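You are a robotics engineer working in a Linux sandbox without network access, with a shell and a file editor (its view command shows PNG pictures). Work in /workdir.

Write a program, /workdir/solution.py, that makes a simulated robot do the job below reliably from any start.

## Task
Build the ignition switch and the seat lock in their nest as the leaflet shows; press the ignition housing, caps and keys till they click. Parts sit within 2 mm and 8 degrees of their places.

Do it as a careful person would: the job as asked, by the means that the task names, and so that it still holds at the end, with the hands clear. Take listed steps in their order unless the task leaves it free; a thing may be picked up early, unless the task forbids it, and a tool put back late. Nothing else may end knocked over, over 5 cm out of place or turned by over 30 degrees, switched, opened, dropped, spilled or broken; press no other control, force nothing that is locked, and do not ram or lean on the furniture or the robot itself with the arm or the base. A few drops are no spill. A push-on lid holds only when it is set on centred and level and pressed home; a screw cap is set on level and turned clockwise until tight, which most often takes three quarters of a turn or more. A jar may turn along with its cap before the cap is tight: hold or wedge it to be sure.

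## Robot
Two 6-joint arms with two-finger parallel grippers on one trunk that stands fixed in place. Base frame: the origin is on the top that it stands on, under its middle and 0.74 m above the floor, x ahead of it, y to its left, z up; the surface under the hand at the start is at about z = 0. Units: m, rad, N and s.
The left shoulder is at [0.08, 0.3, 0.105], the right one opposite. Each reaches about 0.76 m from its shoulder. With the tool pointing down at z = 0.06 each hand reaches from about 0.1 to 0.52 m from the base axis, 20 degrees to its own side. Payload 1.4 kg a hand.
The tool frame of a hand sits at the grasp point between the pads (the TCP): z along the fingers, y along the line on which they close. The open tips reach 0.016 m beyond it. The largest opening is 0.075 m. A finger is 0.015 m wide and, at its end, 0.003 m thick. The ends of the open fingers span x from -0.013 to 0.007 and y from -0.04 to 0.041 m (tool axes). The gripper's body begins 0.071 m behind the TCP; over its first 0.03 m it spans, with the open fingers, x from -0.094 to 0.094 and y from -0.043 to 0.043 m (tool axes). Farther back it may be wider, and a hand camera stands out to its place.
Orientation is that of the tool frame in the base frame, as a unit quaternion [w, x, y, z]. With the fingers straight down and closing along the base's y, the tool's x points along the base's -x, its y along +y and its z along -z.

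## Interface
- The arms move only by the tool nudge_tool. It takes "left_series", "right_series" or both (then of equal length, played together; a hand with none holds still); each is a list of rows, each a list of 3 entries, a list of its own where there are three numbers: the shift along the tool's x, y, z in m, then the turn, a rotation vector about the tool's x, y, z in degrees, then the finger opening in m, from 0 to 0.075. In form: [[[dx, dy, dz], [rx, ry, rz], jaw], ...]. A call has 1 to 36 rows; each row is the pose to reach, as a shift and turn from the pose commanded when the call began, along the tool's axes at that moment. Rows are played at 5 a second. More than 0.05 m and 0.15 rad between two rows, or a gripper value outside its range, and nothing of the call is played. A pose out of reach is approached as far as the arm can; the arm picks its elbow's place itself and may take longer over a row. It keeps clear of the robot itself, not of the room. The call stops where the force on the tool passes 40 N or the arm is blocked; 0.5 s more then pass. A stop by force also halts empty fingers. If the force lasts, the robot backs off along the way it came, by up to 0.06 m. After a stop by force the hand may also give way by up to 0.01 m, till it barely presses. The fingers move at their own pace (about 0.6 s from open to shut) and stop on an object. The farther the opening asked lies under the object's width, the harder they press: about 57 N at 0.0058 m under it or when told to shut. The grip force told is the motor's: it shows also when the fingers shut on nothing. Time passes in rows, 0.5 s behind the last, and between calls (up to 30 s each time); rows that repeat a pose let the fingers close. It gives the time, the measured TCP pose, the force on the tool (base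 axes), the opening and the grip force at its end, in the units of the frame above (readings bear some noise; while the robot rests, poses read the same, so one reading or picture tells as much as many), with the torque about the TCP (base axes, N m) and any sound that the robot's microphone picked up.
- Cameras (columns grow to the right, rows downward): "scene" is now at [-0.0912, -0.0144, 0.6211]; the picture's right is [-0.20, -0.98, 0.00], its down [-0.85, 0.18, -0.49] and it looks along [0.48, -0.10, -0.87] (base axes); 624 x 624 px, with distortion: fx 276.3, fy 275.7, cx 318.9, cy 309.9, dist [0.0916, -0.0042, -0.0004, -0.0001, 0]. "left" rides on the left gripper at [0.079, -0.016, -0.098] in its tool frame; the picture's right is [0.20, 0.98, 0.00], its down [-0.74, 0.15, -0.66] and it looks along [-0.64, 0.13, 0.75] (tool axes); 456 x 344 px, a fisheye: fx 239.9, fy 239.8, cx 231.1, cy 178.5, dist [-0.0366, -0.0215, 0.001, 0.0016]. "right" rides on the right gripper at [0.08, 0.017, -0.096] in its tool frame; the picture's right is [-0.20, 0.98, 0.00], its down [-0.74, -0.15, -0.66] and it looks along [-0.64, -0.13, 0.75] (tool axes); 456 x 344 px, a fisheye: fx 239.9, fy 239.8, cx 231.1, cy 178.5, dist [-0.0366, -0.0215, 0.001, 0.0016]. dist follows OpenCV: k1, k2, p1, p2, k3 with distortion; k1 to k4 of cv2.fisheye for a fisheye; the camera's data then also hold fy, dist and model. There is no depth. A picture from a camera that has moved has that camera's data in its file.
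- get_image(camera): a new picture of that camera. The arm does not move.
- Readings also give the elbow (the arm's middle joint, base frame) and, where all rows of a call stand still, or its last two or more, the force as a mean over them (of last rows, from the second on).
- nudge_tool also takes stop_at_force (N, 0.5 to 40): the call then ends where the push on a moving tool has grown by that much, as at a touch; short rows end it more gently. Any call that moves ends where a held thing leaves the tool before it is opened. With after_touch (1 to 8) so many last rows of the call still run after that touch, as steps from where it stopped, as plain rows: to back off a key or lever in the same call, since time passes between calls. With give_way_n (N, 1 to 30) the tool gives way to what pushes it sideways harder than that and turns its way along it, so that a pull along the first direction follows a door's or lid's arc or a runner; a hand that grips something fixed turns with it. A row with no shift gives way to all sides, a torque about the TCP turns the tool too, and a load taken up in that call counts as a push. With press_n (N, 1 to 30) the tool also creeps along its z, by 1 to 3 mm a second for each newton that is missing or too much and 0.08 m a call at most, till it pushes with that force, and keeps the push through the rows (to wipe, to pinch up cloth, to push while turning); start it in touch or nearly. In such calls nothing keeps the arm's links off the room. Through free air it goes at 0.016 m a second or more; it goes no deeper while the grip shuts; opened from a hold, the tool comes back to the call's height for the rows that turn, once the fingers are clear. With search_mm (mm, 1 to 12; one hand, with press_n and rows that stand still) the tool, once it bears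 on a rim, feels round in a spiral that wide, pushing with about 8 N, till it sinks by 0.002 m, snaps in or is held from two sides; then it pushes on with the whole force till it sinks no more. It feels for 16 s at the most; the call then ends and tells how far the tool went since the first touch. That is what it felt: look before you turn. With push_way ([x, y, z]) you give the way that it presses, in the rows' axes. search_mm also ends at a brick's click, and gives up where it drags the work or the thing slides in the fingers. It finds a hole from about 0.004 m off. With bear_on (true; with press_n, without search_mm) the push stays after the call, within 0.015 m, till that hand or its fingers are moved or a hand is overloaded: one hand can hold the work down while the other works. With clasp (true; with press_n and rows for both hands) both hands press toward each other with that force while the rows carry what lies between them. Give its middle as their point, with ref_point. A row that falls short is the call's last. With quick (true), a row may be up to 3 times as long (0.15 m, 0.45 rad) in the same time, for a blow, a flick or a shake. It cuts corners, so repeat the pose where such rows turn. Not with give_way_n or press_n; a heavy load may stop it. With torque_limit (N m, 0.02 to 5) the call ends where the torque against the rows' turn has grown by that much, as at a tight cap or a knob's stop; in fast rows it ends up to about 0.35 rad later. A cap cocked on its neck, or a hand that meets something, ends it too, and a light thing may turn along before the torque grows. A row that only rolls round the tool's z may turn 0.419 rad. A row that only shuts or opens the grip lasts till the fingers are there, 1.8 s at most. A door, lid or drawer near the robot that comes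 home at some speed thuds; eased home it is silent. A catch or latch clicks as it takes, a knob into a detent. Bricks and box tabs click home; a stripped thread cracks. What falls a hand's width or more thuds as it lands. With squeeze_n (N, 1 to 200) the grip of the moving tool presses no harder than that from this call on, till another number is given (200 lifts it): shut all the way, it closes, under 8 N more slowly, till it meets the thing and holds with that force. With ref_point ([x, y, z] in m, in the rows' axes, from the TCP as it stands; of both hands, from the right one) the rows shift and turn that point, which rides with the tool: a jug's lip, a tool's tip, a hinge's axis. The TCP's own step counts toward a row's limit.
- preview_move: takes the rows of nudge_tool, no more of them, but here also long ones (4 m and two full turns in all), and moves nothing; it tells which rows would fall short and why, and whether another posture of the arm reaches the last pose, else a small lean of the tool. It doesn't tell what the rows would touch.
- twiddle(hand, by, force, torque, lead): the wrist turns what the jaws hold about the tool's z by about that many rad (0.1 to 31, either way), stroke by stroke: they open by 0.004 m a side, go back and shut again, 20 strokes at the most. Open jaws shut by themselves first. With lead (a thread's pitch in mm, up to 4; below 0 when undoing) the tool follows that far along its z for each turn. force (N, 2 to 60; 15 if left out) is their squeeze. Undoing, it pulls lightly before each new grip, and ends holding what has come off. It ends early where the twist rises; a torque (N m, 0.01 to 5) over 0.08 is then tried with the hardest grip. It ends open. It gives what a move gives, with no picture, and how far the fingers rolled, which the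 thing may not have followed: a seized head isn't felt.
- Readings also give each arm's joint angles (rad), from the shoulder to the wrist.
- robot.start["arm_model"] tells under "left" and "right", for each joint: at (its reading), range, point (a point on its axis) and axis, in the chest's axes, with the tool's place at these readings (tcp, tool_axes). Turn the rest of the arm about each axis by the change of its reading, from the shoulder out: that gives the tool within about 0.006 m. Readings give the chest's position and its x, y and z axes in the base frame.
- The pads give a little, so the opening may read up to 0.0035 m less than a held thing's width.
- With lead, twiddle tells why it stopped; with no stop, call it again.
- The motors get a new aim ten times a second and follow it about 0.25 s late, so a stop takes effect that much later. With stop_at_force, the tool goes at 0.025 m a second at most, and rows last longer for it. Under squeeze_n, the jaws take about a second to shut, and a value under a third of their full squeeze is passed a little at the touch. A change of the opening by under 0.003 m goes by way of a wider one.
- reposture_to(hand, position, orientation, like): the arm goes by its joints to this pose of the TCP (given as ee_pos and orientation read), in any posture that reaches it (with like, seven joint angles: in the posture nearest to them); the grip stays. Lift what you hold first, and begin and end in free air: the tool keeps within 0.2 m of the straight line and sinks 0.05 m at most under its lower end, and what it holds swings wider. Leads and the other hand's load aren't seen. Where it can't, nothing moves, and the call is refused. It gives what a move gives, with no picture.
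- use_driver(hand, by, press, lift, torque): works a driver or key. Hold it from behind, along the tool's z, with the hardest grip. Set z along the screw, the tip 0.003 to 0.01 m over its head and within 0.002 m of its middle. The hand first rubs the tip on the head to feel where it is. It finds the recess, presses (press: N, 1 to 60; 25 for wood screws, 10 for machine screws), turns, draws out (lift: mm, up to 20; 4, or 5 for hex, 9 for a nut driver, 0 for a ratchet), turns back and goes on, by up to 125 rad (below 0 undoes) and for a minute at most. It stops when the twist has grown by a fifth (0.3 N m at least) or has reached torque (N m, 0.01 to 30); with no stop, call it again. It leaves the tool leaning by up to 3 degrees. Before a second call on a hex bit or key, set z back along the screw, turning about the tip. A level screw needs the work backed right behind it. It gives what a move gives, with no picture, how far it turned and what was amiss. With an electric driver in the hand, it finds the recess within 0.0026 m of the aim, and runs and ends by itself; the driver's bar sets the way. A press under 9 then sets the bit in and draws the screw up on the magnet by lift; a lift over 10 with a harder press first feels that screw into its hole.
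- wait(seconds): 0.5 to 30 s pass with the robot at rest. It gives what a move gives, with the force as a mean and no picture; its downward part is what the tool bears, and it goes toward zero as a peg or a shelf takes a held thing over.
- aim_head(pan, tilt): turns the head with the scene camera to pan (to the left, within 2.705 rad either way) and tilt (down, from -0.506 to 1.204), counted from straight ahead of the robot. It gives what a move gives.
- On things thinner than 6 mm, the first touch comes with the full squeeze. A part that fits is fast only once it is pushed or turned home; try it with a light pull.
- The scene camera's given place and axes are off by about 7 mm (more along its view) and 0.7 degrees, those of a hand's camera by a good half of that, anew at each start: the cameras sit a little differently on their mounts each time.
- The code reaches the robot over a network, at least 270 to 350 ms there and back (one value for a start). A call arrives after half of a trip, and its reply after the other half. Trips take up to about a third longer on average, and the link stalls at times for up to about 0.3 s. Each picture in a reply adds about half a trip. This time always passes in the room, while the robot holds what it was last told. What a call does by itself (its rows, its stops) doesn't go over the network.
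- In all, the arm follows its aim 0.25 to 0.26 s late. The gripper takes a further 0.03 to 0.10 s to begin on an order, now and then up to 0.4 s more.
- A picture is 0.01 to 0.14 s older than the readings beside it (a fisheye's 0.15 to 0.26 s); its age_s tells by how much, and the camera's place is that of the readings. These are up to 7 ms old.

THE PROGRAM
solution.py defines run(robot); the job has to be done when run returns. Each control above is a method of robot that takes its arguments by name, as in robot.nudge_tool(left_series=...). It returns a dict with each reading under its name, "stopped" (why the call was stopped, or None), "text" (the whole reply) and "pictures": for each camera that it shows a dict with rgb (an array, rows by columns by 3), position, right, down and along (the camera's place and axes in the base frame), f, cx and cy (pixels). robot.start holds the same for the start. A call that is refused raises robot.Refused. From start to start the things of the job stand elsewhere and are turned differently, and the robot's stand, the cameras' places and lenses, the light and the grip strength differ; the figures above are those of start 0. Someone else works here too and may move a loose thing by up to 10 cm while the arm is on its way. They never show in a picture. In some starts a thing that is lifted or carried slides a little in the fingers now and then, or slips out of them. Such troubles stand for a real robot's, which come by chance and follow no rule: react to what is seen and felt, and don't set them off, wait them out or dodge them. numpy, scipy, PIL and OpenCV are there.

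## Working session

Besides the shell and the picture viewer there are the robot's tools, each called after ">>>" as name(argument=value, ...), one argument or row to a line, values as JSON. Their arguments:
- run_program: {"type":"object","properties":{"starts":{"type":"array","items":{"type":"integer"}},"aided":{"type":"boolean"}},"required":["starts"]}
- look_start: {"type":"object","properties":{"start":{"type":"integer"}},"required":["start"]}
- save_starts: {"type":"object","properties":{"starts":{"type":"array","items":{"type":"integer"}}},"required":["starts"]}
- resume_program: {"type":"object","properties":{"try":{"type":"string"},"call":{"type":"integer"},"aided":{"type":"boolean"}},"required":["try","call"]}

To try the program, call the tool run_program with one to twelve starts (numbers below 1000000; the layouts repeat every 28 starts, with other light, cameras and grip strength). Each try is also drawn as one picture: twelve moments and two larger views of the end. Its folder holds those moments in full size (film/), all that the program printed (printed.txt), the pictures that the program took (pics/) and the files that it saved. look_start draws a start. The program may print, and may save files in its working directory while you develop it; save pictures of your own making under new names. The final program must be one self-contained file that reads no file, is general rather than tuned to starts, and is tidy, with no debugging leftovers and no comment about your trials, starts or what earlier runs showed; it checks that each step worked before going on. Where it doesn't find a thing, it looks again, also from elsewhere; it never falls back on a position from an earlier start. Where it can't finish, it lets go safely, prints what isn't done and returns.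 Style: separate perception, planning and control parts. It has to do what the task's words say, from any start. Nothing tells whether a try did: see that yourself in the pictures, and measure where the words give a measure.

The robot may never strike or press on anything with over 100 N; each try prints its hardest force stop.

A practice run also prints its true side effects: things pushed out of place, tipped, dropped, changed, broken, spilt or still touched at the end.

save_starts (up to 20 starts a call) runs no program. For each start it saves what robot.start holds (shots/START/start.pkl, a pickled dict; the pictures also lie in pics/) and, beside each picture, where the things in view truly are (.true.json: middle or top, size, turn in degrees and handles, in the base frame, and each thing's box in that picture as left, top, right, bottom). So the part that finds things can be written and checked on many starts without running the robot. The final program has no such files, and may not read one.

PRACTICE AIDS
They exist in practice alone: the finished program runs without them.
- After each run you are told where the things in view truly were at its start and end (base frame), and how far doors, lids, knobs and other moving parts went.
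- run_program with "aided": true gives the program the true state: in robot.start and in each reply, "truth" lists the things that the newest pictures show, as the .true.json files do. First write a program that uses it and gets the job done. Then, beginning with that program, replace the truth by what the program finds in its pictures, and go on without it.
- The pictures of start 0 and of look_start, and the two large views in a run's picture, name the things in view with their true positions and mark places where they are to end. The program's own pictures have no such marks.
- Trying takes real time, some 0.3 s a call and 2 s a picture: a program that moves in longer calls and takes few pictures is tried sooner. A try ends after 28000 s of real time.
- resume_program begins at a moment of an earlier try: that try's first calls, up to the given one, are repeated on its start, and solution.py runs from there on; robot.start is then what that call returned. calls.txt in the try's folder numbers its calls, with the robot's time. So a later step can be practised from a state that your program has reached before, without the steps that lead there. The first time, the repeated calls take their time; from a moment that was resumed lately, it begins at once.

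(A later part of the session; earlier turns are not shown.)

View /tmp/a.png

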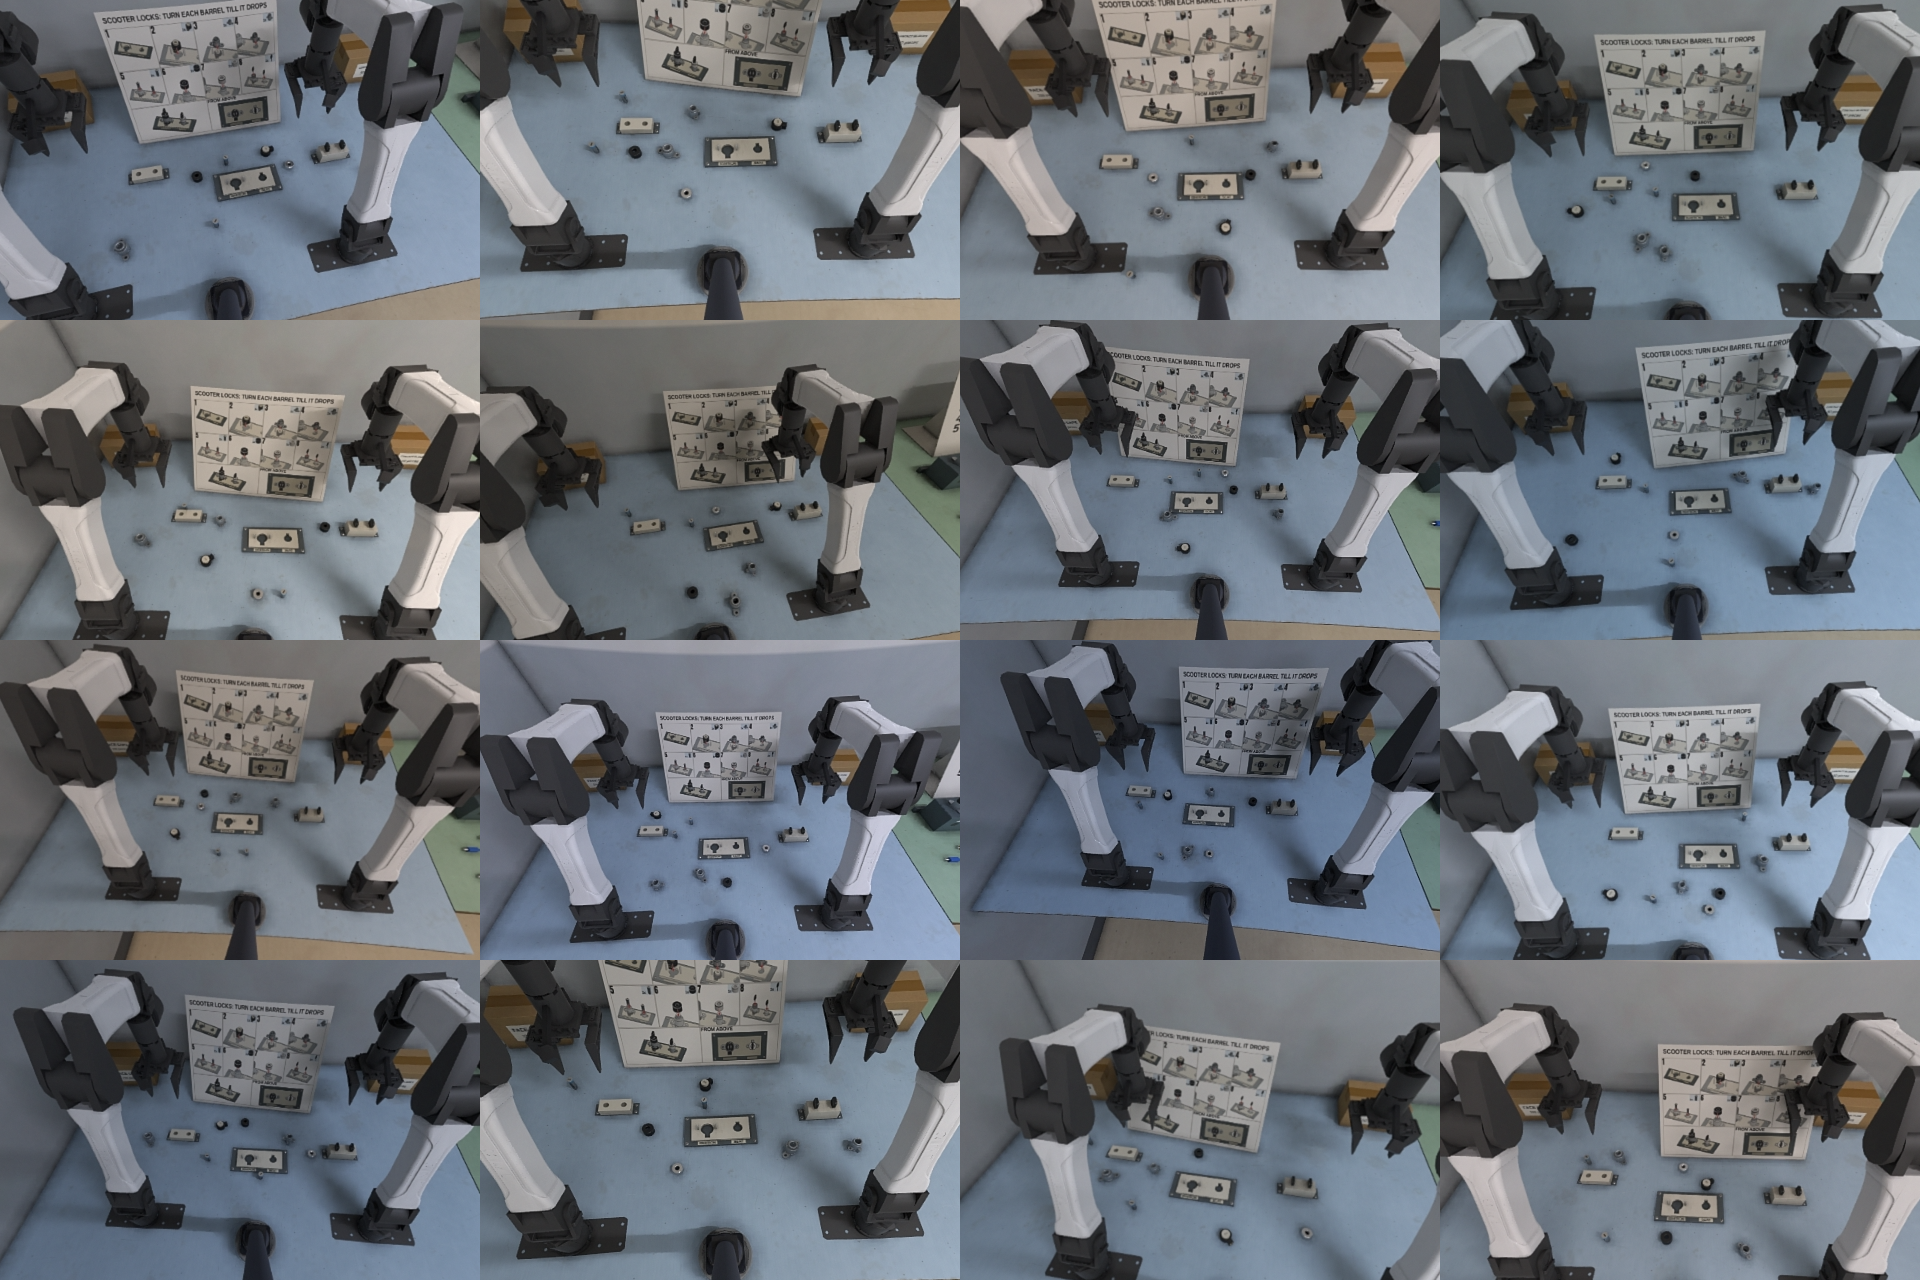

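>>> look_start(
  start=1,
)

```text
clock: 0.0
left_ee_pos: [0.3964, 0.2955, 0.132]
left_orientation: [-0.004, -0.001, 1.0, -0.004]
left_force: [1.0, 0.0, -0.4]
left_wrist_torque: [0.02, 0.0, -0.01]
left_opening: 0.0749
left_grasp_force: 0.1
left_joint angles: [0.009, 0.438, 0.0, 1.262, 1.45, 1.564, 0.01]
left_elbow: [0.1949, 0.2981, 0.3439]
right_ee_pos: [0.3926, -0.2956, 0.1275]
right_orientation: [-0.014, 0.001, 1.0, 0.003]
right_force: [-0.4, -0.4, 0.1]
right_wrist_torque: [0.01, -0.02, -0.01]
right_opening: 0.075
right_grasp_force: 0.1
right_joint angles: [0.009, 0.44, 0.0, 1.283, 1.447, 1.564, 0.01]
right_elbow: [0.1932, -0.2997, 0.3455]
chest position: [-0.0, 0.0001, 0.1047]
chest axes: [[1.0, 0.0, 0.0], [0.0, 1.0, 0.0], [0.0, 0.0, 1.0]]
head pan, tilt: [-0.042, 1.148]
pictures: runs/003_start1/pics/000_scene.png, runs/003_start1/pics/000_right.png, runs/003_start1/pics/000_left.png
```

View /workdir/runs/003_start1/pics/000_scene.png

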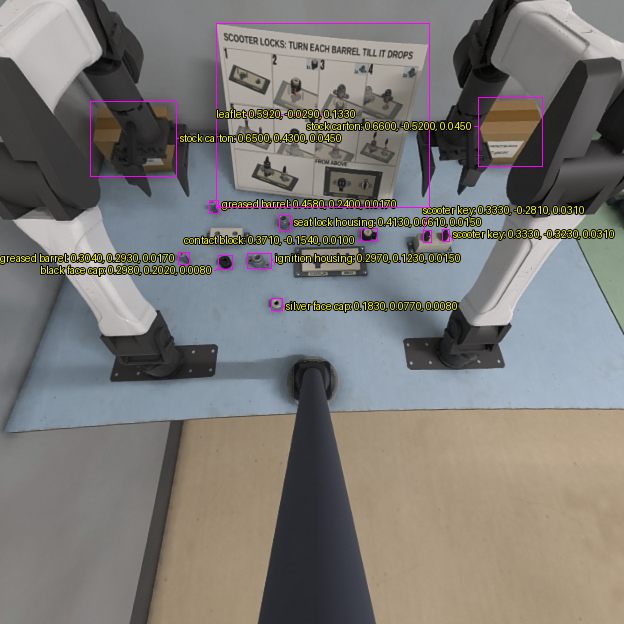

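```bash
mkdir -p /workdir/dev && cd /workdir && cat > solution.py <<'EOF'
import numpy as np, pickle, os, sys, time
from scipy.spatial.transform import Rotation as Rot
def qm(q): return Rot.from_quat([q[1],q[2],q[3],q[0]]).as_matrix()
DOWN=np.diag([-1.,1,-1])
def rz(d): return Rot.from_euler('z',d,degrees=True).as_matrix()
def ry(d): return Rot.from_euler('y',d,degrees=True).as_matrix()
def run(robot):
    print(os.getcwd(), os.listdir('.'), os.path.exists('/workdir/dev'), sys.version, os.cpu_count())
    print([a for a in dir(robot)])
    log=[]
    st={'r':robot.start}
    print(robot.start.get('truth'))
    def go(h,p,R,jaw=0.075,show=False):
        r=st['r']; p0=np.array(r[h+'_ee_pos']); R0=qm(r[h+'_orientation'])
        d=R0.T@(np.array(p)-p0); w=Rot.from_matrix(R0.T@R).as_rotvec()
        n=int(max(np.linalg.norm(d)/0.03,np.linalg.norm(w)/0.12,1))+1
        rows=[[list(d*(i+1)/n),list(np.degrees(w)*(i+1)/n),jaw] for i in range(n)]
        rows+= [rows[-1]]*2
        t=time.time()
        r=robot.nudge_tool(**{h+'_series':rows}); st['r']=r
        print('go',h,np.round(p,3),'->',r[h+'_ee_pos'],r[h+'_orientation'],r['stopped'],list(r['pictures']),r['clock'],round(time.time()-t,2))
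        if show: print(r['text']); print(r.keys())
        log.append(r)
    def pic(c):
        t=time.time()
        r=robot.get_image(camera=c); log.append(r); print('pic',list(r.keys()),round(time.time()-t,2))
    go('left',[0.35,0.2,0.22],DOWN,show=True)
    for y,z in [(0.11,0.27),(0.0,0.27),(-0.1,0.27)]:
        go('left',[0.50,y,z-0.08],ry(-22)@rz(-10)@DOWN)
        pic('left')
    for y,z in [(-0.1,0.27),(0.0,0.27),(0.11,0.27)]:
        go('left',[0.46,y,0.10],ry(-15)@rz(-10)@DOWN)
        pic('left')
    go('left',[0.35,0.2,0.15],DOWN)
    go('left',[0.35,0.3,0.15],DOWN)
    for y in (-0.1,-0.05,-0.15):
        go('right',[0.29,y,0.08],DOWN)
        pic('right')
        go('right',[0.29,y,0.05],DOWN)
        pic('right')
    pic('scene')
    print(log[-1]['text'])
    pickle.dump(log,open('log.pkl','wb'))
EOF
```

```text
(no output)
```

>>> run_program(
  starts=[0],
  aided=true,
)

```text
start 0: the program ran to its end; ended at 31 s after 28 calls; force stops 0; side effects: none; picture: runs/004_start0/film.png
truly, at the start (base frame, m): contact block middle [0.387, -0.18, 0.01], turned 18.0 degrees; seat lock housing middle [0.256, -0.431, 0.015], turned -177.0 degrees; greased barrel middle [0.188, 0.0, 0.017], turned 46.0 degrees; greased barrel middle [0.369, -0.058, 0.017], turned 121.0 degrees; ignition housing middle [0.177, 0.218, 0.015], turned -167.0 degrees; black face cap middle [0.34, 0.027, 0.008], turned 103.0 degrees; silver face cap middle [0.324, -0.226, 0.008], turned 14.0 degrees; scooter key middle [0.333, -0.331, 0.031], turned -90.0 degrees; scooter key middle [0.333, -0.373, 0.031], turned -90.0 degrees; stock carton middle [0.65, 0.38, 0.045], turned -84.0 degrees; leaflet middle [0.585, -0.039, 0.133], turned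 -90.0 degrees; stock carton middle [0.66, -0.57, 0.045], turned -94.0 degrees
truly, at the end (base frame, m): contact block middle [0.387, -0.18, 0.01], turned 18.0 degrees; seat lock housing middle [0.256, -0.431, 0.015], turned -177.0 degrees; greased barrel middle [0.188, 0.0, 0.017], turned 46.0 degrees; greased barrel middle [0.369, -0.058, 0.017], turned 121.0 degrees; ignition housing middle [0.177, 0.218, 0.015], turned -167.0 degrees; black face cap middle [0.34, 0.027, 0.008], turned 103.0 degrees; silver face cap middle [0.324, -0.226, 0.008], turned 14.0 degrees; scooter key middle [0.333, -0.331, 0.031], turned -90.0 degrees; scooter key middle [0.333, -0.373, 0.031], turned -90.0 degrees; leaflet middle [0.585, -0.039, 0.133], turned -90.0 degrees; stock carton middle [0.65, 0.38, 0.045], turned -84.0 degrees
d out of reach, approached as far as the arm can', 'right_ee_pos', 'right_orientation', 'right_force', 'right_wrist_torque', 'right_opening', 'right_grasp_force', 'right_joint angles', 'right_elbow', "left joints allow a turn about the tool's z of", 'chest position', 'chest axes', 'head pan, tilt', 'truth', 'pictures'])
go left [0.5  0.11 0.19] -> [0.4551, 0.1618, 0.1878] [0.135, 0.058, 0.989, 0.006] None [] 3.1 1.58
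pic ['stopped', 'text', 'taken', 'truth', 'pictures'] 1.76
go left [0.5  0.   0.19] -> [0.4589, 0.1441, 0.1863] [0.145, 0.064, 0.987, 0.007] None [] 4.5 1.04
pic ['stopped', 'text', 'taken', 'truth', 'pictures'] 1.71
go left [ 0.5  -0.1   0.19] -> [0.4613, 0.135, 0.1841] [0.147, 0.063, 0.987, 0.006] None [] 6.0 1.11
pic ['stopped', 'text', 'taken', 'truth', 'pictures'] 2.24
go left [ 0.46 -0.1   0.1 ] -> [0.4576, 0.1007, 0.1705] [0.145, 0.065, 0.987, 0.008] None [] 7.7 1.26
pic ['stopped', 'text', 'taken', 'truth', 'pictures'] 1.67
go left [0.46 0.   0.1 ] -> [0.4618, 0.0408, 0.1284] [0.142, 0.074, 0.987, 0.007] None [] 9.7 1.48
pic ['stopped', 'text', 'taken', 'truth', 'pictures'] 1.57
go left [0.46 0.11 0.1 ] -> [0.4609, 0.1073, 0.0945] [0.126, 0.088, 0.988, 0.02] None [] 12.0 1.5
pic ['stopped', 'text', 'taken', 'truth', 'pictures'] 2.24
go left [0.35 0.2  0.15] -> [0.352, 0.2028, 0.1486] [0.004, 0.005, 1.0, 0.0] None [] 14.8 2.04
go left [0.35 0.3  0.15] -> [0.3491, 0.3008, 0.1494] [-0.003, -0.001, 1.0, -0.003] None [] 16.8 1.67
go right [ 0.29 -0.1   0.08] -> [0.2898, -0.0985, 0.0842] [0.0, -0.002, 1.0, 0.007] None [] 19.6 2.18
pic ['stopped', 'text', 'taken', 'truth', 'pictures'] 2.15
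go right [ 0.29 -0.1   0.05] -> [0.2906, -0.101, 0.0499] [0.002, 0.001, 1.0, -0.002] None [] 21.7 1.5
pic ['stopped', 'text', 'taken', 'truth', 'pictures'] 1.58
go right [ 0.29 -0.05  0.08] -> [0.289, -0.0518, 0.0748] [0.0, 0.0, 1.0, -0.002] None [] 23.8 1.88
pic ['stopped', 'text', 'taken', 'truth', 'pictures'] 1.66
go right [ 0.29 -0.05  0.05] -> [0.2923, -0.0487, 0.0546] [0.002, 0.001, 1.0, 0.001] None [] 25.8 1.4
pic ['stopped', 'text', 'taken', 'truth', 'pictures'] 2.07
go right [ 0.29 -0.15  0.08] -> [0.2908, -0.1481, 0.0745] [-0.001, 0.002, 1.0, -0.005] None [] 28.3 1.77
pic ['stopped', 'text', 'taken', 'truth', 'pictures'] 1.66
go right [ 0.29 -0.15  0.05] -> [0.2883, -0.1516, 0.0539] [0.0, 0.003, 1.0, -0.003] None [] 30.3 1.4
pic ['stopped', 'text', 'taken', 'truth', 'pictures'] 1.55
pic ['stopped', 'text', 'taken', 'truth', 'pictures'] 2.02
taken
```

```bash
cd /workdir/runs/004_start0; ls . pics; cut -c1-900 printed.txt | head -60; cat calls.txt | cut -c1-200 | head
```

```text
.:
calls.txt
film
film.png
log.pkl
pics
printed.txt
solution.py

pics:
000_left.json
000_left.png
000_right.json
000_right.png
000_scene.json
000_scene.png
003_left.json
003_left.png
005_left.json
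005_left.png
008_left.json
008_left.png
010_left.json
010_left.png
012_left.json
012_left.png
015_left.json
015_left.png
020_right.json
020_right.png
022_right.json
022_right.png
024_right.json
024_right.png
027_right.json
027_right.png
029_right.json
029_right.png
031_right.json
031_right.png
032_scene.json
032_scene.png
/workdir/runs/004_start0 ['.link', 'solution.py', 'printed.txt', 'pics'] True 3.13.15 (main, Aug  5 2026, 12:25:43) [GCC 15.3.0] 2
['Refused', '__class__', '__delattr__', '__dict__', '__dir__', '__doc__', '__eq__', '__firstlineno__', '__format__', '__ge__', '__getattr__', '__getattribute__', '__getstate__', '__gt__', '__hash__', '__init__', '__init_subclass__', '__le__', '__lt__', '__module__', '__ne__', '__new__', '__reduce__', '__reduce_ex__', '__repr__', '__setattr__', '__sizeof__', '__static_attributes__', '__str__', '__subclasshook__', '__weakref__', '_answer', '_n', 'start']
[{'name': 'contact block', 'centre': [0.387, -0.18, 0.01], 'size': [0.03, 0.039, 0.019], 'yaw': 18.0, 'tilt': 0, 'foot_top_z': [0.0, 0.019]}, {'name': 'seat lock housing', 'centre': [0.256, -0.431, 0.015], 'size': [0.042, 0.028, 0.029], 'yaw': -177.0, 'tilt': 0, 'foot_top_z': [0.0, 0.029]}, {'name': 'greased barrel', 'centre': [0.188, 0.0, 0.017], 'size': [0.015, 0.015, 0.034], 'yaw': 46.0, 'tilt': 0, 'foot_top_z': [0.0, 0.034]}, {'name': 'greased barrel', 'centre': [0.369, -0.058, 0.017], 'size': [0.015, 0.015, 0.034], 'yaw': 121.0, 'tilt': 0, 'foot_top_z': [0.0, 0.034]}, {'name': 'ignition housing', 'centre': [0.177, 0.218, 0.015], 'size': [0.059, 0.028, 0.029], 'yaw': -167.0, 'tilt': 0, 'foot_top_z': [0.0, 0.029]}, {'name': 'black face cap', 'centre': [0.34, 0.027, 0.008], 'size': [0.028, 0.028, 0.016], 'yaw': 103.0, 'tilt': 0, 'foot_top_z': [0.0, 0.016]}, {'name': 'silver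 face cap', 
go left [0.35 0.2  0.22] -> [0.3768, 0.2584, 0.1541] [-0.011, -0.001, 1.0, -0.001] None [] 1.3 1.24
clock: 1.3
left_ee_pos: [0.3768, 0.2584, 0.1541]
left_orientation: [-0.011, -0.001, 1.0, -0.001]
left_force: [-0.2, 0.1, -0.8]
left_wrist_torque: [-0.02, -0.04, 0.0]
left_opening: 0.0751
left_grasp_force: 0.0
left_joint angles: [0.113, 0.387, 0.0, 1.248, 1.527, 1.566, 0.115]
left_elbow: [0.1796, 0.286, 0.3506]
left hand out of reach, approached as far as the arm can: row 3 (row 3: joint 4 at its end (1 is at the shoulder); short by 0.029 m and 0.0 rad)
right_ee_pos: [0.3943, -0.2956, 0.1263]
right_orientation: [-0.012, 0.0, 1.0, 0.004]
right_force: [0.2, 0.4, -0.8]
right_wrist_torque: [0.0, 0.01, -0.04]
right_opening: 0.0751
right_grasp_force: 0.0
right_joint angles: [0.009, 0.44, 0.0, 1.285, 1.44, 1.564, 0.007]
right_elbow: [0.1943, -0.2993, 0.3466]
left joints allow a turn about the tool's z of: [2.269, -1.92]
chest position: [-0.0001, 0.0, 0.1051]
chest axes: [[1.0, 0.0, 0.0], [0.0, 1.0, 0.0], [0.0, 0.0, 1.0]]
head pan, tilt: [-0.206, 1.052]
dict_keys(['stopped', 'text', 'clock', 'left_ee_pos', 'left_orientation', 'left_force', 'left_wrist_torque', 'left_opening', 'left_grasp_force', 'left_joint angles', 'left_elbow', 'left hand out of reach, approached as far as the arm can', 'right_ee_pos', 'right_orientation', 'right_force', 'right_wrist_torque', 'right_opening', 'right_grasp_force', 'right_joint angles', 'right_elbow', "left joints allow a turn about the tool's z of", 'chest position', 'chest axes', 'head pan, tilt', 'truth', 'pictures'])
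go left [0.5  0.11 0.19] -> [0.4551, 0.1618, 0.1878] [0.135, 0.058, 0.989, 0.006] None [] 3.1 1.58
pic ['stopped', 'text', 'taken', 'truth', 'pictures'] 1.76
go left [0.5  0.   0.19] -> [0.4589, 0.1441, 0.1863] [0.145, 0.064, 0.987, 0.007] None [] 4.5 1.04
pic ['stopped', 'text', 'taken', 'truth', 'pictures'] 1.71
go left [ 0.5  -0.1   0.19] -> [0.4613, 0.135, 0.1841] [0.147, 0.063, 0.987, 0.006] None [] 6.0 1.11
pic ['stopped', 'text', 'taken', 'truth', 'pictures'] 2.24
go left [ 0.46 -0.1   0.1 ] -> [0.4576, 0.1007, 0.1705] [0.145, 0.065, 0.987, 0.008] None [] 7.7 1.26
pic ['stopped', 'text', 'taken', 'truth', 'pictures'] 1.67
go left [0.46 0.   0.1 ] -> [0.4618, 0.0408, 0.1284] [0.142, 0.074, 0.987, 0.007] None [] 9.7 1.48
pic ['stopped', 'text', 'taken', 'truth', 'pictures'] 1.57
go left [0.46 0.11 0.1 ] -> [0.4609, 0.1073, 0.0945] [0.126, 0.088, 0.988, 0.02] None [] 12.0 1.5
pic ['stopped', 'text', 'taken', 'truth', 'pictures'] 2.24
go left [0.35 0.2  0.15] -> [0.352, 0.2028, 0.1486] [0.004, 0.005, 1.0, 0.0] None [] 14.8 2.04
go left [0.35 0.3  0.15] -> [0.3491, 0.3008, 0.1494] [-0.003, -0.001, 1.0, -0.003] None [] 16.8 1.67
go right [ 0.29 -0.1   0.08] -> [0.2898, -0.0985, 0.0842] [0.0, -0.002, 1.0, 0.007] None [] 19.6 2.18
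pic ['stopped', 'text', 'taken', 'truth', 'pictures'] 2.15
go right [ 0.29 -0.1   0.05] -> [0.2906, -0.101, 0.0499] [0.002, 0.001, 1.0, -0.002] None [] 21.7 1.5
pic ['stopped', 'text', 'taken', 'truth', 'pictures'] 1.58
go right [ 0.29 -0.05  0.08] -> [0.289, -0.0518, 0.0748] [0.0, 0.0, 1.0, -0.002] None [] 23.8 1.88
pic ['stopped', 'text', 'taken', 'truth', 'pictures'] 1.66
go right [ 0.29 -0.05  0.05] -> [0.2923, -0.0487, 0.0546] [0.002, 0.001, 1.0, 0.001] None [] 25.8 1.4
pic ['stopped', 'text', 'taken', 'truth', 'pictures'] 2.07
go right [ 0.29 -0.15  0.08] -> [0.2908, -0.1481, 0.0745] [-0.001, 0.002, 1.0, -0.005] None [] 28.3 1.77
pic ['stopped', 'text', 'taken', 'truth', 'pictures'] 1.66
go right [ 0.29 -0.15  0.05] -> [0.2883, -0.1516, 0.0539] [0.0, 0.003, 1.0, -0.003] None [] 30.3 1.4
pic ['stopped', 'text', 'taken', 'truth', 'pictures'] 1.55
pic ['stopped', 'text', 'taken', 'truth', 'pictures'] 2.02
taken
1 1.3 s nudge_tool
2 3.1 s nudge_tool
3 3.4 s get_image
4 4.5 s nudge_tool
5 4.8 s get_image
6 6.0 s nudge_tool
7 6.3 s get_image
8 7.7 s nudge_tool
9 8.0 s get_image
10 9.7 s nudge_tool
```

View /workdir/runs/004_start0/film.png

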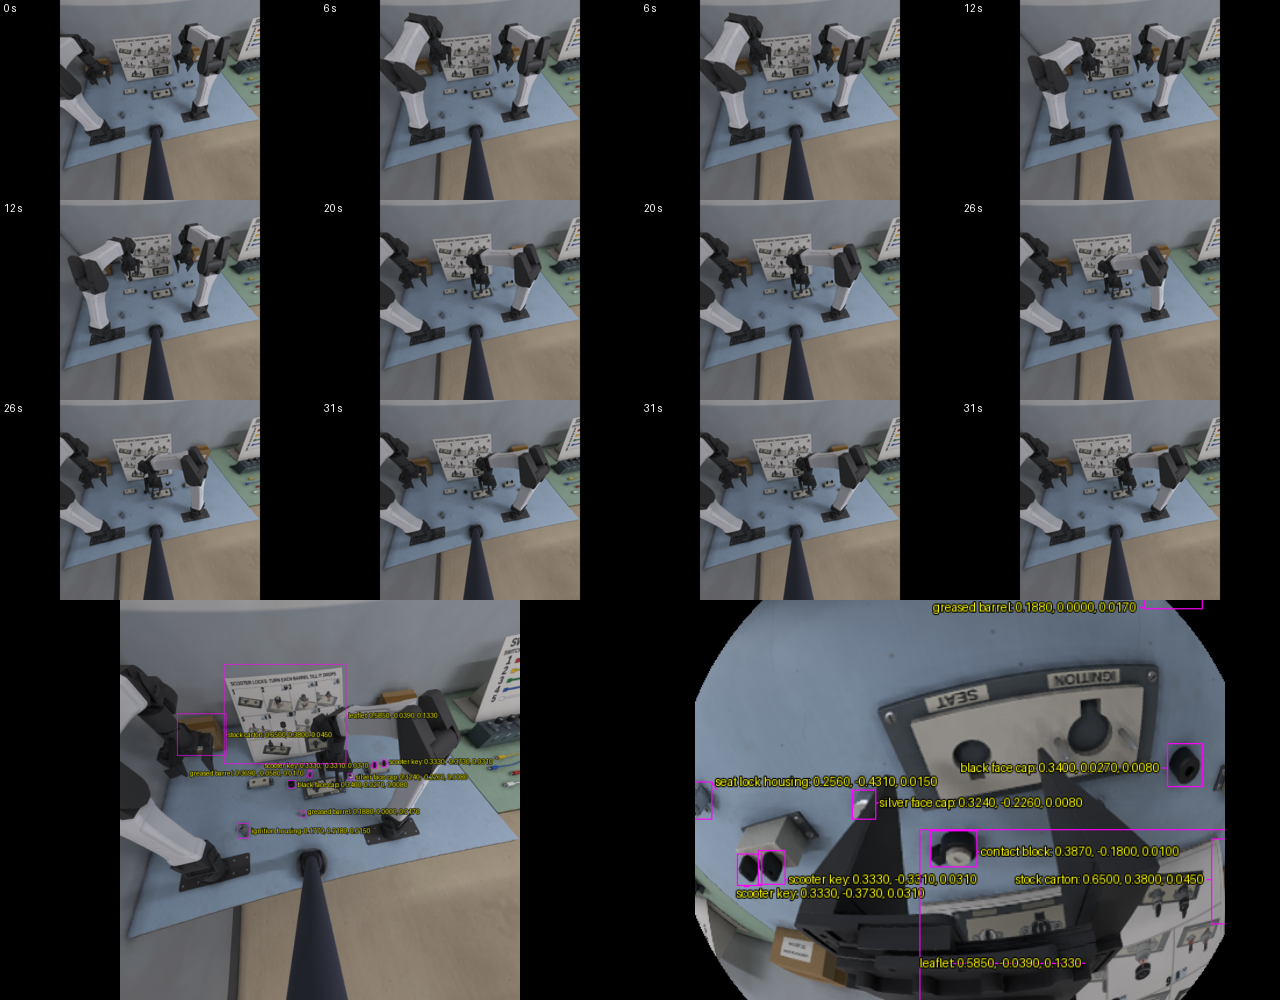

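```bash
cd /workdir/runs/004_start0/pics; python3 -c "
from PIL import Image
fs=['003_left','008_left','010_left','012_left']
W=Image.new('RGB',(2*912,2*688))
for i,f in enumerate(fs):
    W.paste(Image.open(f+'.png').rotate(180).resize((912,688),Image.LANCZOS),((i%2)*912,(i//2)*688))
W.save('/tmp/a.png')
fs=['020_right','022_right','027_right','031_right']
W=Image.new('RGB',(2*912,2*688))
for i,f in enumerate(fs):
    W.paste(Image.open(f+'.png').rotate(180).resize((912,688),Image.LANCZOS),((i%2)*912,(i//2)*688))
W.save('/tmp/b.png')
"
```

```text
(no output)
```

View /tmp/a.png

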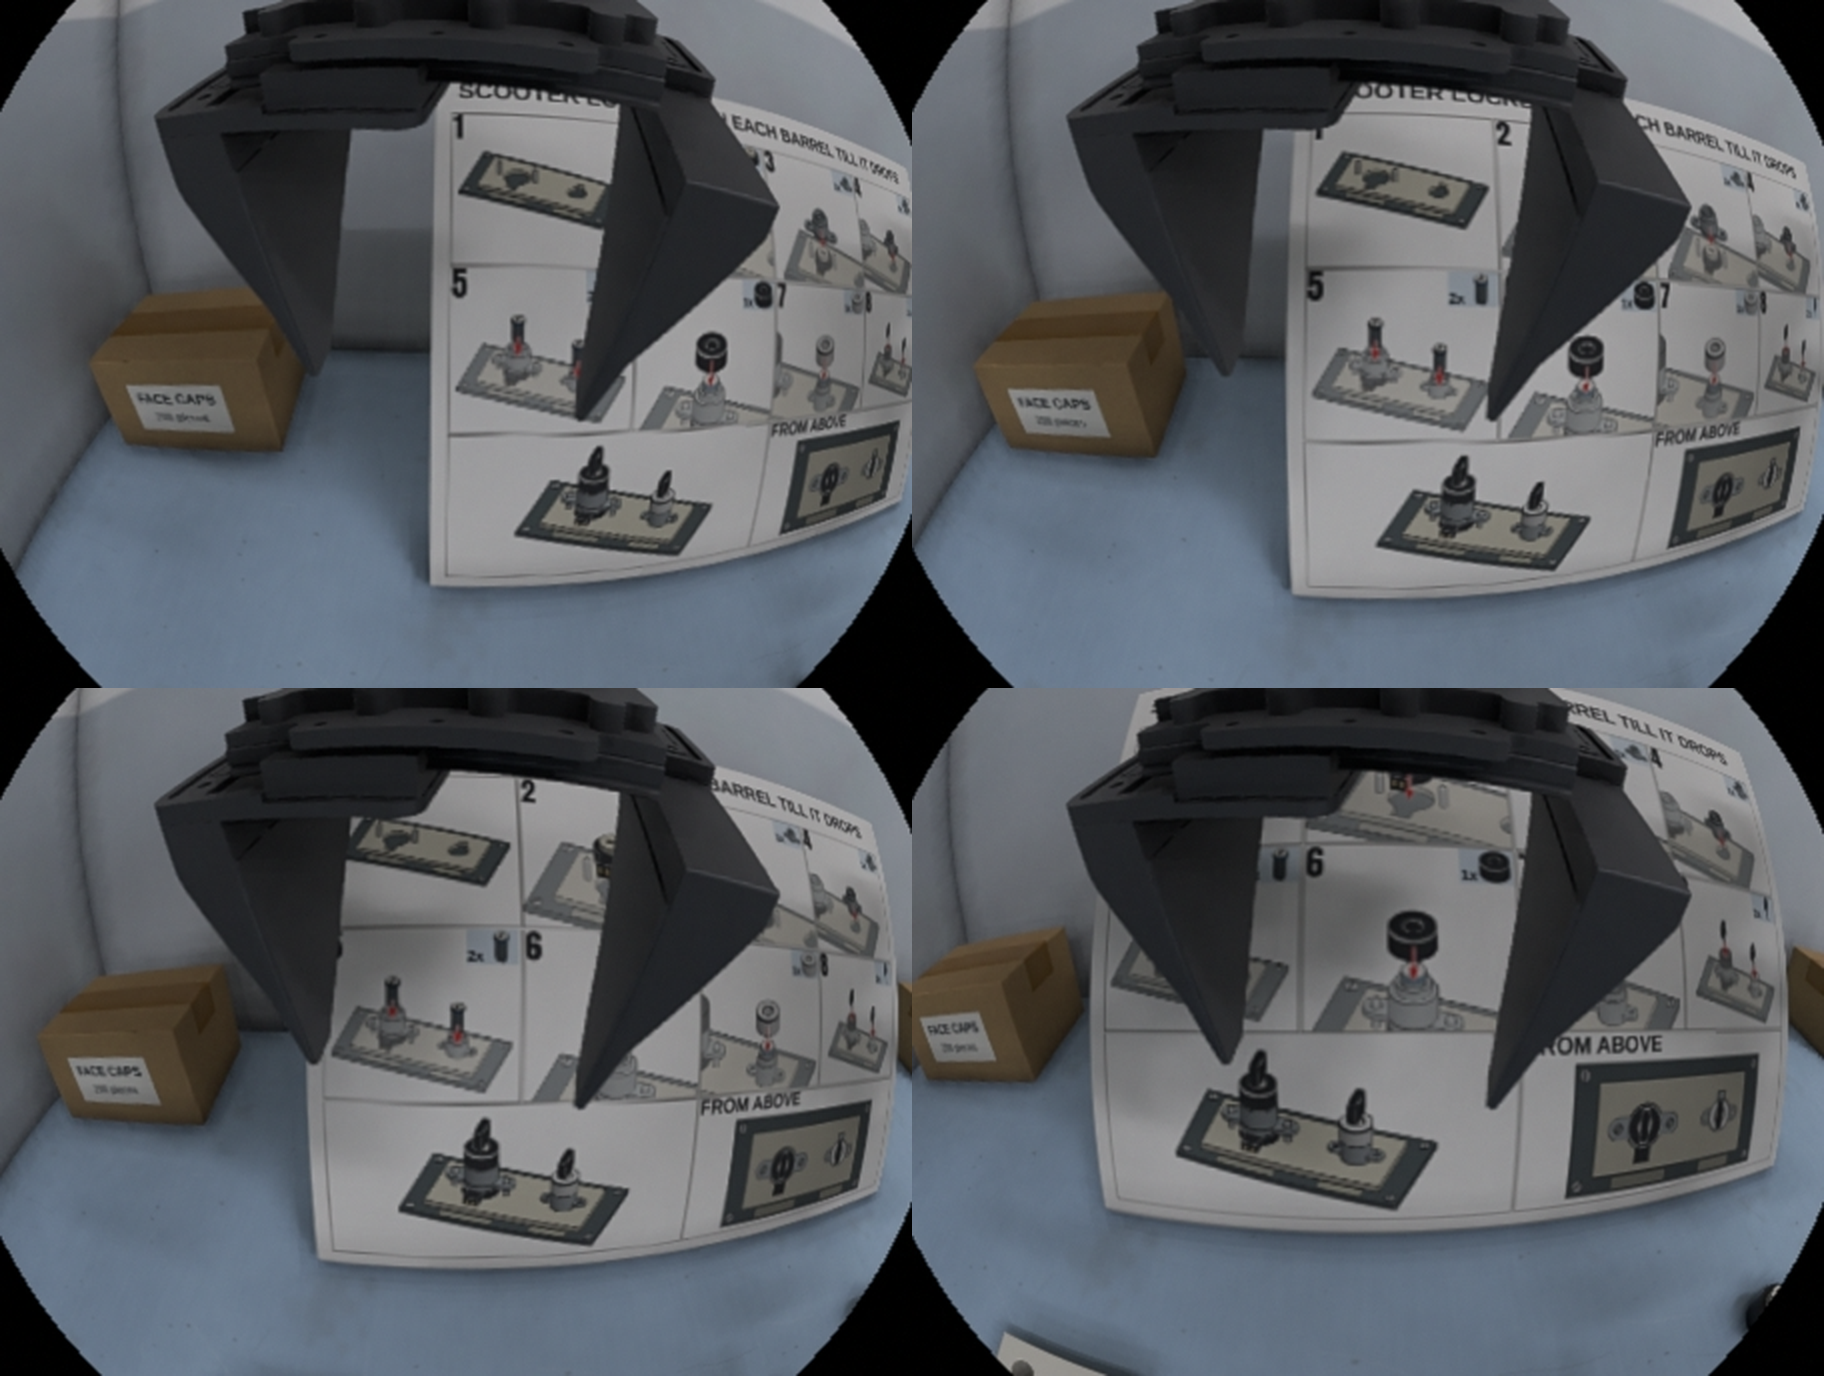

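View /tmp/b.png

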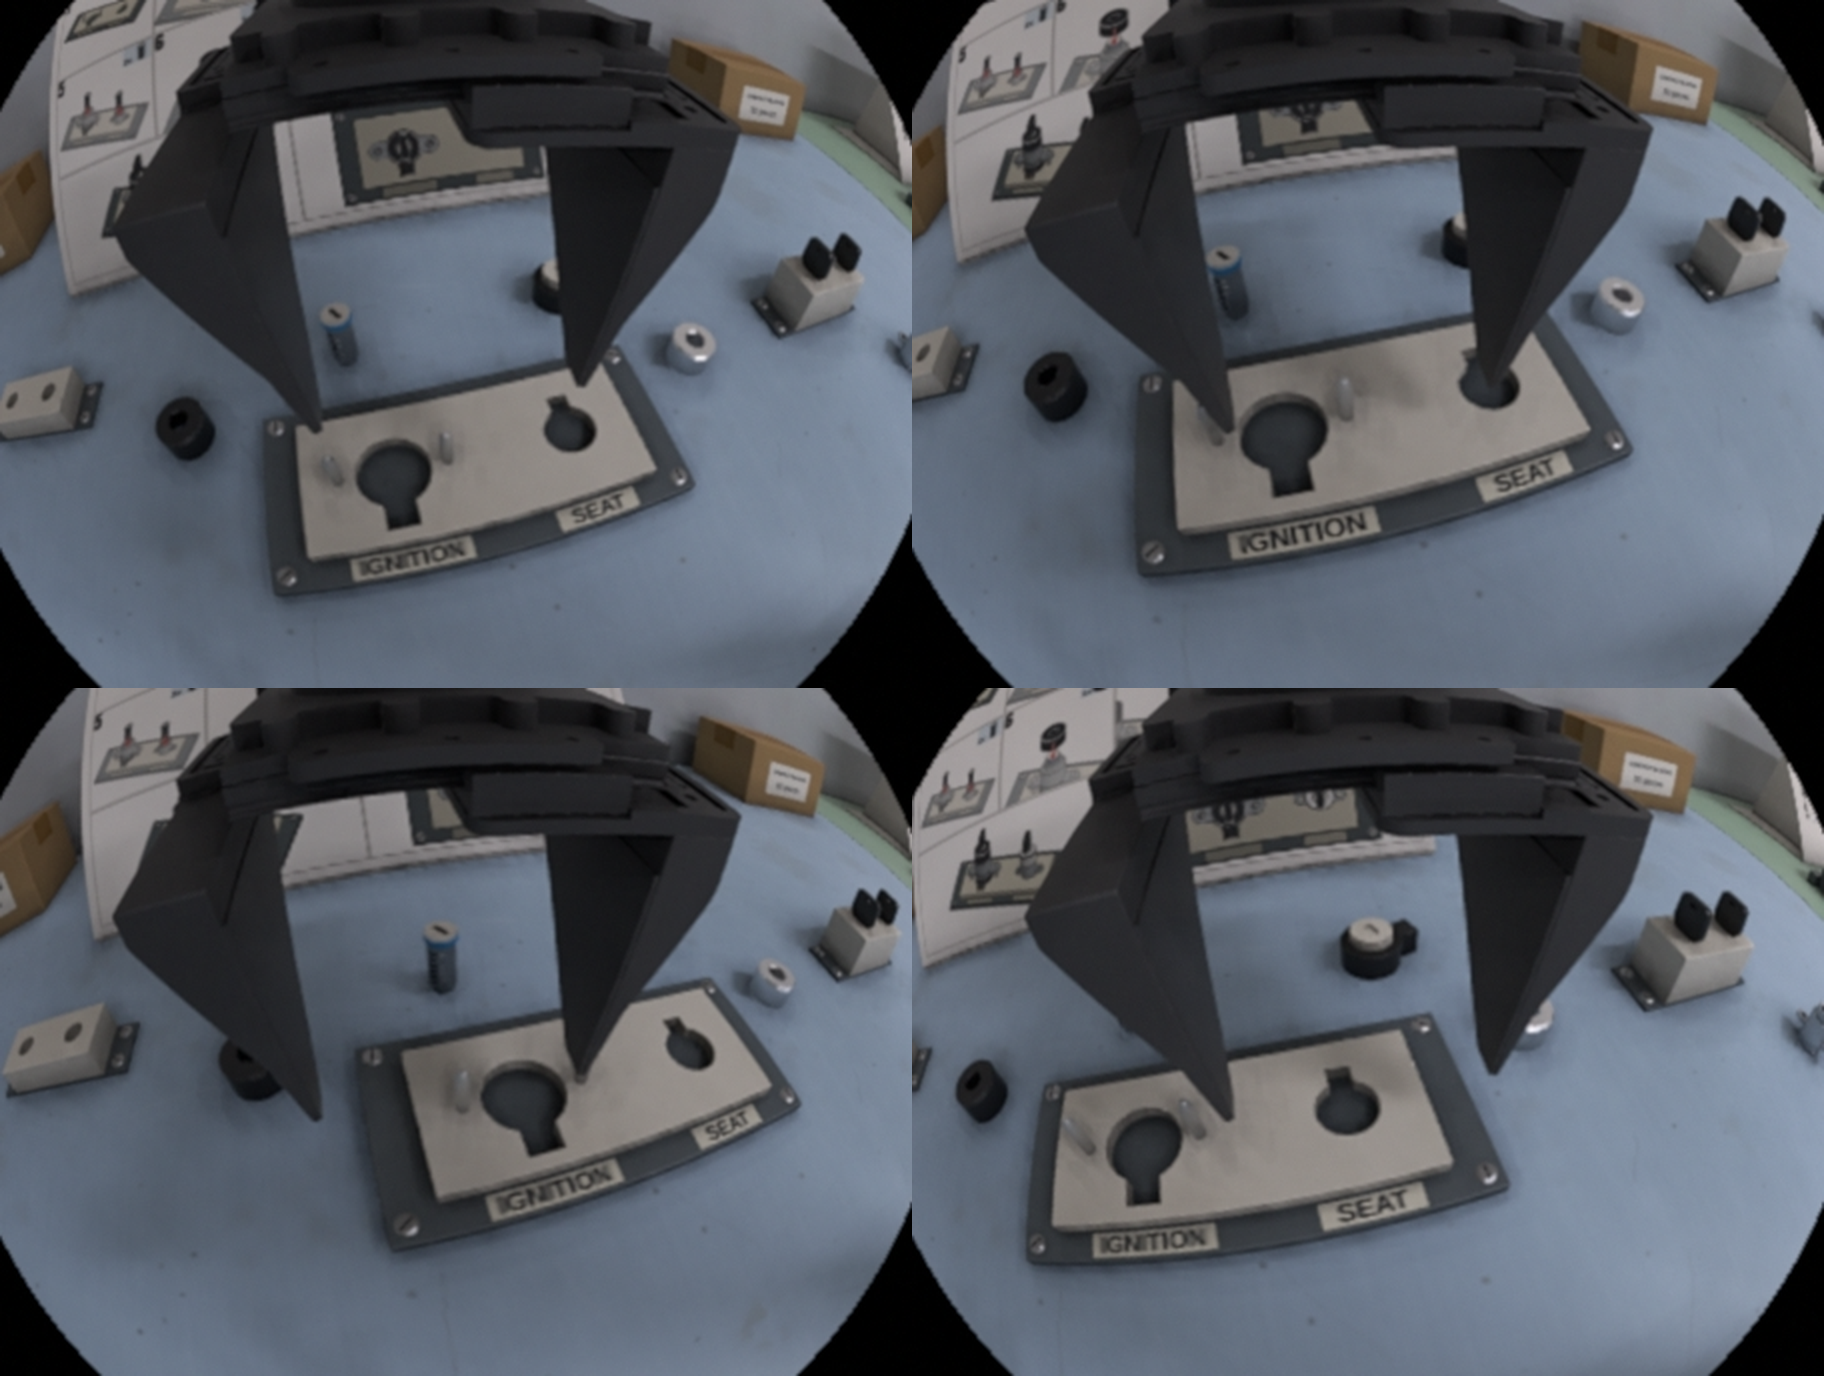

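```bash
cd /workdir; cat > dev/k0.py <<'EOF'
import pickle, numpy as np
from scipy.spatial.transform import Rotation as Rot
np.set_printoptions(precision=4,suppress=True,linewidth=160)
def fk(m,q):
    R=np.eye(3); t=np.zeros(3); ax=[];pt=[]
    for i in range(7):
        if i==2: continue
        a=np.array(m['axis'][i]); a=a/np.linalg.norm(a); p=np.array(m['point'][i])
        ax.append(R@a); pt.append(R@p+t)
        Ri=Rot.from_rotvec(a*(q[i]-m['at'][i])).as_matrix()
        t=t+R@(p-Ri@p); R=R@Ri
    return R@np.array(m['tcp'])+t, R@np.array(m['tool_axes']).T, np.array(ax),np.array(pt)
for s in (0,1,5):
    d=pickle.load(open(f'shots/{s}/start.pkl','rb'))
    for h in ('left','right'):
        p,R,ax,pt=fk(d['arm_model'][h],[0,0,0,np.pi/2,np.pi/2,np.pi/2,0])
        print(s,h,p,R.ravel()); 
        if s<2: print(np.hstack([ax,pt]))
d=pickle.load(open(f'shots/0/start.pkl','rb'))
for r in pickle.load(open('runs/004_start0/log.pkl','rb')):
    if 'clock' in r:
        for h in ('left','right'):
            p,R,_,_=fk(d['arm_model'][h],r[h+'_joint angles']); q=r[h+'_orientation']
            print(h,np.array(r[h+'_joint angles']),(p+[0,0,.105]-r[h+'_ee_pos'])*1000,np.degrees((Rot.from_matrix(R)*Rot.from_quat([*q[1:],q[0]]).inv()).as_rotvec()))
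print(r['text'])
EOF
python3 dev/k0.py
```

```text
0 left [0.281  0.2999 0.0837] [-1.      0.     -0.     -0.      1.     -0.0001  0.     -0.     -1.    ]
[[ 0.      0.     -1.      0.06    0.3    -0.0409]
 [ 0.0001  1.      0.      0.08    0.3     0.    ]
 [ 0.0001  1.      0.      0.08    0.3     0.264 ]
 [ 0.0001  1.      0.      0.3249  0.2999  0.324 ]
 [ 1.     -0.0001  0.      0.3645  0.3     0.25  ]
 [ 0.      0.0001  1.      0.325   0.3     0.2147]]
0 right [ 0.281  -0.3     0.0837] [-1.      0.0001 -0.0001  0.      1.      0.      0.0001  0.     -1.    ]
[[ 0.      0.      1.      0.06   -0.3    -0.0409]
 [ 0.0001  1.      0.      0.08   -0.3     0.    ]
 [ 0.0001  1.      0.      0.08   -0.3     0.264 ]
 [ 0.0001  1.     -0.      0.325  -0.3     0.324 ]
 [-1.      0.0001  0.0001  0.3645 -0.3     0.2501]
 [-0.0001  0.     -1.      0.325  -0.3001  0.2147]]
1 left [0.281  0.3    0.0838] [-1.     -0.0001  0.     -0.0001  1.      0.     -0.     -0.     -1.    ]
[[ 0.      0.     -1.      0.06    0.3    -0.0409]
 [-0.0001  1.      0.      0.08    0.3     0.    ]
 [-0.0001  1.      0.      0.08    0.3     0.264 ]
 [-0.0001  1.     -0.      0.325   0.3     0.3241]
 [ 1.      0.0001 -0.      0.3645  0.3     0.25  ]
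 [-0.     -0.      1.      0.325   0.3     0.2148]]
1 right [ 0.281  -0.3     0.0838] [-1.      0.      0.0001  0.      1.      0.     -0.0001 -0.     -1.    ]
[[ 0.      0.      1.      0.06   -0.3    -0.0409]
 [ 0.0001  1.      0.      0.08   -0.3     0.    ]
 [ 0.0001  1.     -0.      0.08   -0.2999  0.2641]
 [ 0.0001  1.     -0.      0.325  -0.3     0.324 ]
 [-1.      0.     -0.0002  0.3645 -0.3     0.2501]
 [ 0.0001  0.     -1.      0.325  -0.3     0.2148]]
5 left [0.281  0.3    0.0838] [-1.      0.      0.0001 -0.      1.     -0.0001 -0.0001 -0.0001 -1.    ]
5 right [ 0.281  -0.3     0.0837] [-1.0001 -0.0001 -0.0001 -0.0001  1.      0.0001  0.      0.     -1.    ]
left [0.113 0.387 0.    1.248 1.527 1.566 0.115] [-0.1023 -0.2986  0.1746] [-0.0299 -0.0658  0.0032]
right [0.009 0.44  0.    1.285 1.44  1.564 0.007] [-0.1724 -0.0031 -0.0103] [-0.0781 -0.0276  0.1071]
left [0.349 0.618 0.    0.737 1.531 1.66  0.222] [ 0.162  -0.2214 -0.1044] [0.0497 0.0448 0.0994]
right [0.007 0.44  0.    1.285 1.44  1.564 0.007] [-0.1643 -0.5714 -0.0103] [-0.0781 -0.0275 -0.0075]
left [0.387 0.648 0.    0.695 1.525 1.676 0.244] [ 0.3909  0.5251 -0.1262] [ 0.0111 -0.0648  0.0586]
right [0.007 0.44  0.    1.285 1.44  1.564 0.007] [-0.1643 -0.4714 -0.0103] [-0.0781 -0.0275 -0.0075]
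left [0.405 0.679 0.    0.651 1.536 1.679 0.264] [ 0.2034 -0.0904 -0.0082] [-0.0682 -0.0077  0.0758]
right [0.009 0.44  0.    1.285 1.44  1.564 0.007] [-0.1724 -0.1031 -0.0103] [-0.0781 -0.0276  0.1071]
left [0.482 0.737 0.    0.609 1.536 1.702 0.333] [-0.2479 -0.2061 -0.2692] [ 0.0585  0.0807 -0.0106]
right [0.009 0.44  0.    1.285 1.44  1.564 0.007] [-0.1724 -0.0031 -0.0103] [-0.0781 -0.0276  0.1071]
left [0.588 0.935 0.    0.424 1.541 1.721 0.419] [-0.0864 -0.0723 -0.1905] [ 0.0406  0.0967 -0.0557]
right [0.009 0.44  0.    1.285 1.44  1.564 0.007] [-0.1724 -0.0031 -0.0103] [-0.0781 -0.0276  0.1071]
left [0.469 0.661 0.    1.051 1.208 1.7   0.278] [ 0.0319  0.0518 -0.0728] [-0.0732 -0.0092  0.0512]
right [0.009 0.44  0.    1.285 1.44  1.564 0.007] [-0.1724 -0.1031 -0.0103] [-0.0781 -0.0276  0.1071]
left [0.284 0.3   0.    1.384 1.45  1.574 0.274] [ 0.1869 -0.0128 -0.1297] [ 0.0523 -0.0077  0.0008]
right [0.007 0.44  0.    1.285 1.44  1.564 0.007] [-0.1643 -0.6714 -0.0103] [-0.0781 -0.0275 -0.0075]
left [-0.005  0.244  0.     1.454  1.449  1.566 -0.003] [ 0.03   -0.0883  0.1262] [ 0.063  -0.0341  0.0006]
right [0.009 0.44  0.    1.285 1.44  1.564 0.007] [-0.1724 -0.1031 -0.0103] [-0.0794 -0.0272 -0.0075]
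left [-0.007  0.244  0.     1.456  1.449  1.566 -0.003] [-0.2958  0.3871 -0.1841] [0.0623 0.0806 0.1151]
right [0.63  0.262 0.    1.691 1.18  1.56  0.627] [ 0.048   0.1516 -0.2428] [-0.0141 -0.031  -0.0586]
left [-0.007  0.244  0.     1.456  1.449  1.566 -0.003] [-0.1958  0.2871 -0.1841] [0.0619 0.0803 0.0005]
right [0.63  0.291 0.    1.791 1.059 1.576 0.632] [-0.1729  0.0006 -0.0025] [ 0.0066  0.0291 -0.0039]
left [-0.007  0.243  0.     1.456  1.449  1.566 -0.003] [-0.2401  0.1868  0.0846] [0.0623 0.023  0.0006]
right [0.74  0.387 0.    1.56  1.196 1.573 0.738] [-0.0326  0.3331  0.1284] [ 0.0793 -0.0222  0.111 ]
left [-0.007  0.243  0.     1.456  1.449  1.566 -0.003] [-0.1401  0.1868  0.0846] [0.0623 0.023  0.0006]
right [0.738 0.412 0.    1.607 1.119 1.573 0.74 ] [ 0.253  -0.3289 -0.2899] [-0.0715 -0.0049 -0.0041]
left [-0.007  0.243  0.     1.456  1.449  1.566 -0.003] [-0.0401  0.0868  0.0846] [0.0623 0.023  0.0006]
right [0.508 0.183 0.    1.827 1.138 1.576 0.511] [-0.1893  0.0407  0.0449] [0.1323 0.0639 0.0541]
left [-0.007  0.243  0.     1.457  1.449  1.566 -0.003] [-0.2521  0.0853 -0.0205] [0.1765 0.0806 0.0001]
right [0.501 0.183 0.    1.909 1.051 1.576 0.506] [ 0.1096 -0.0803  0.3647] [ 0.042  -0.0698  0.054 ]
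taken
```

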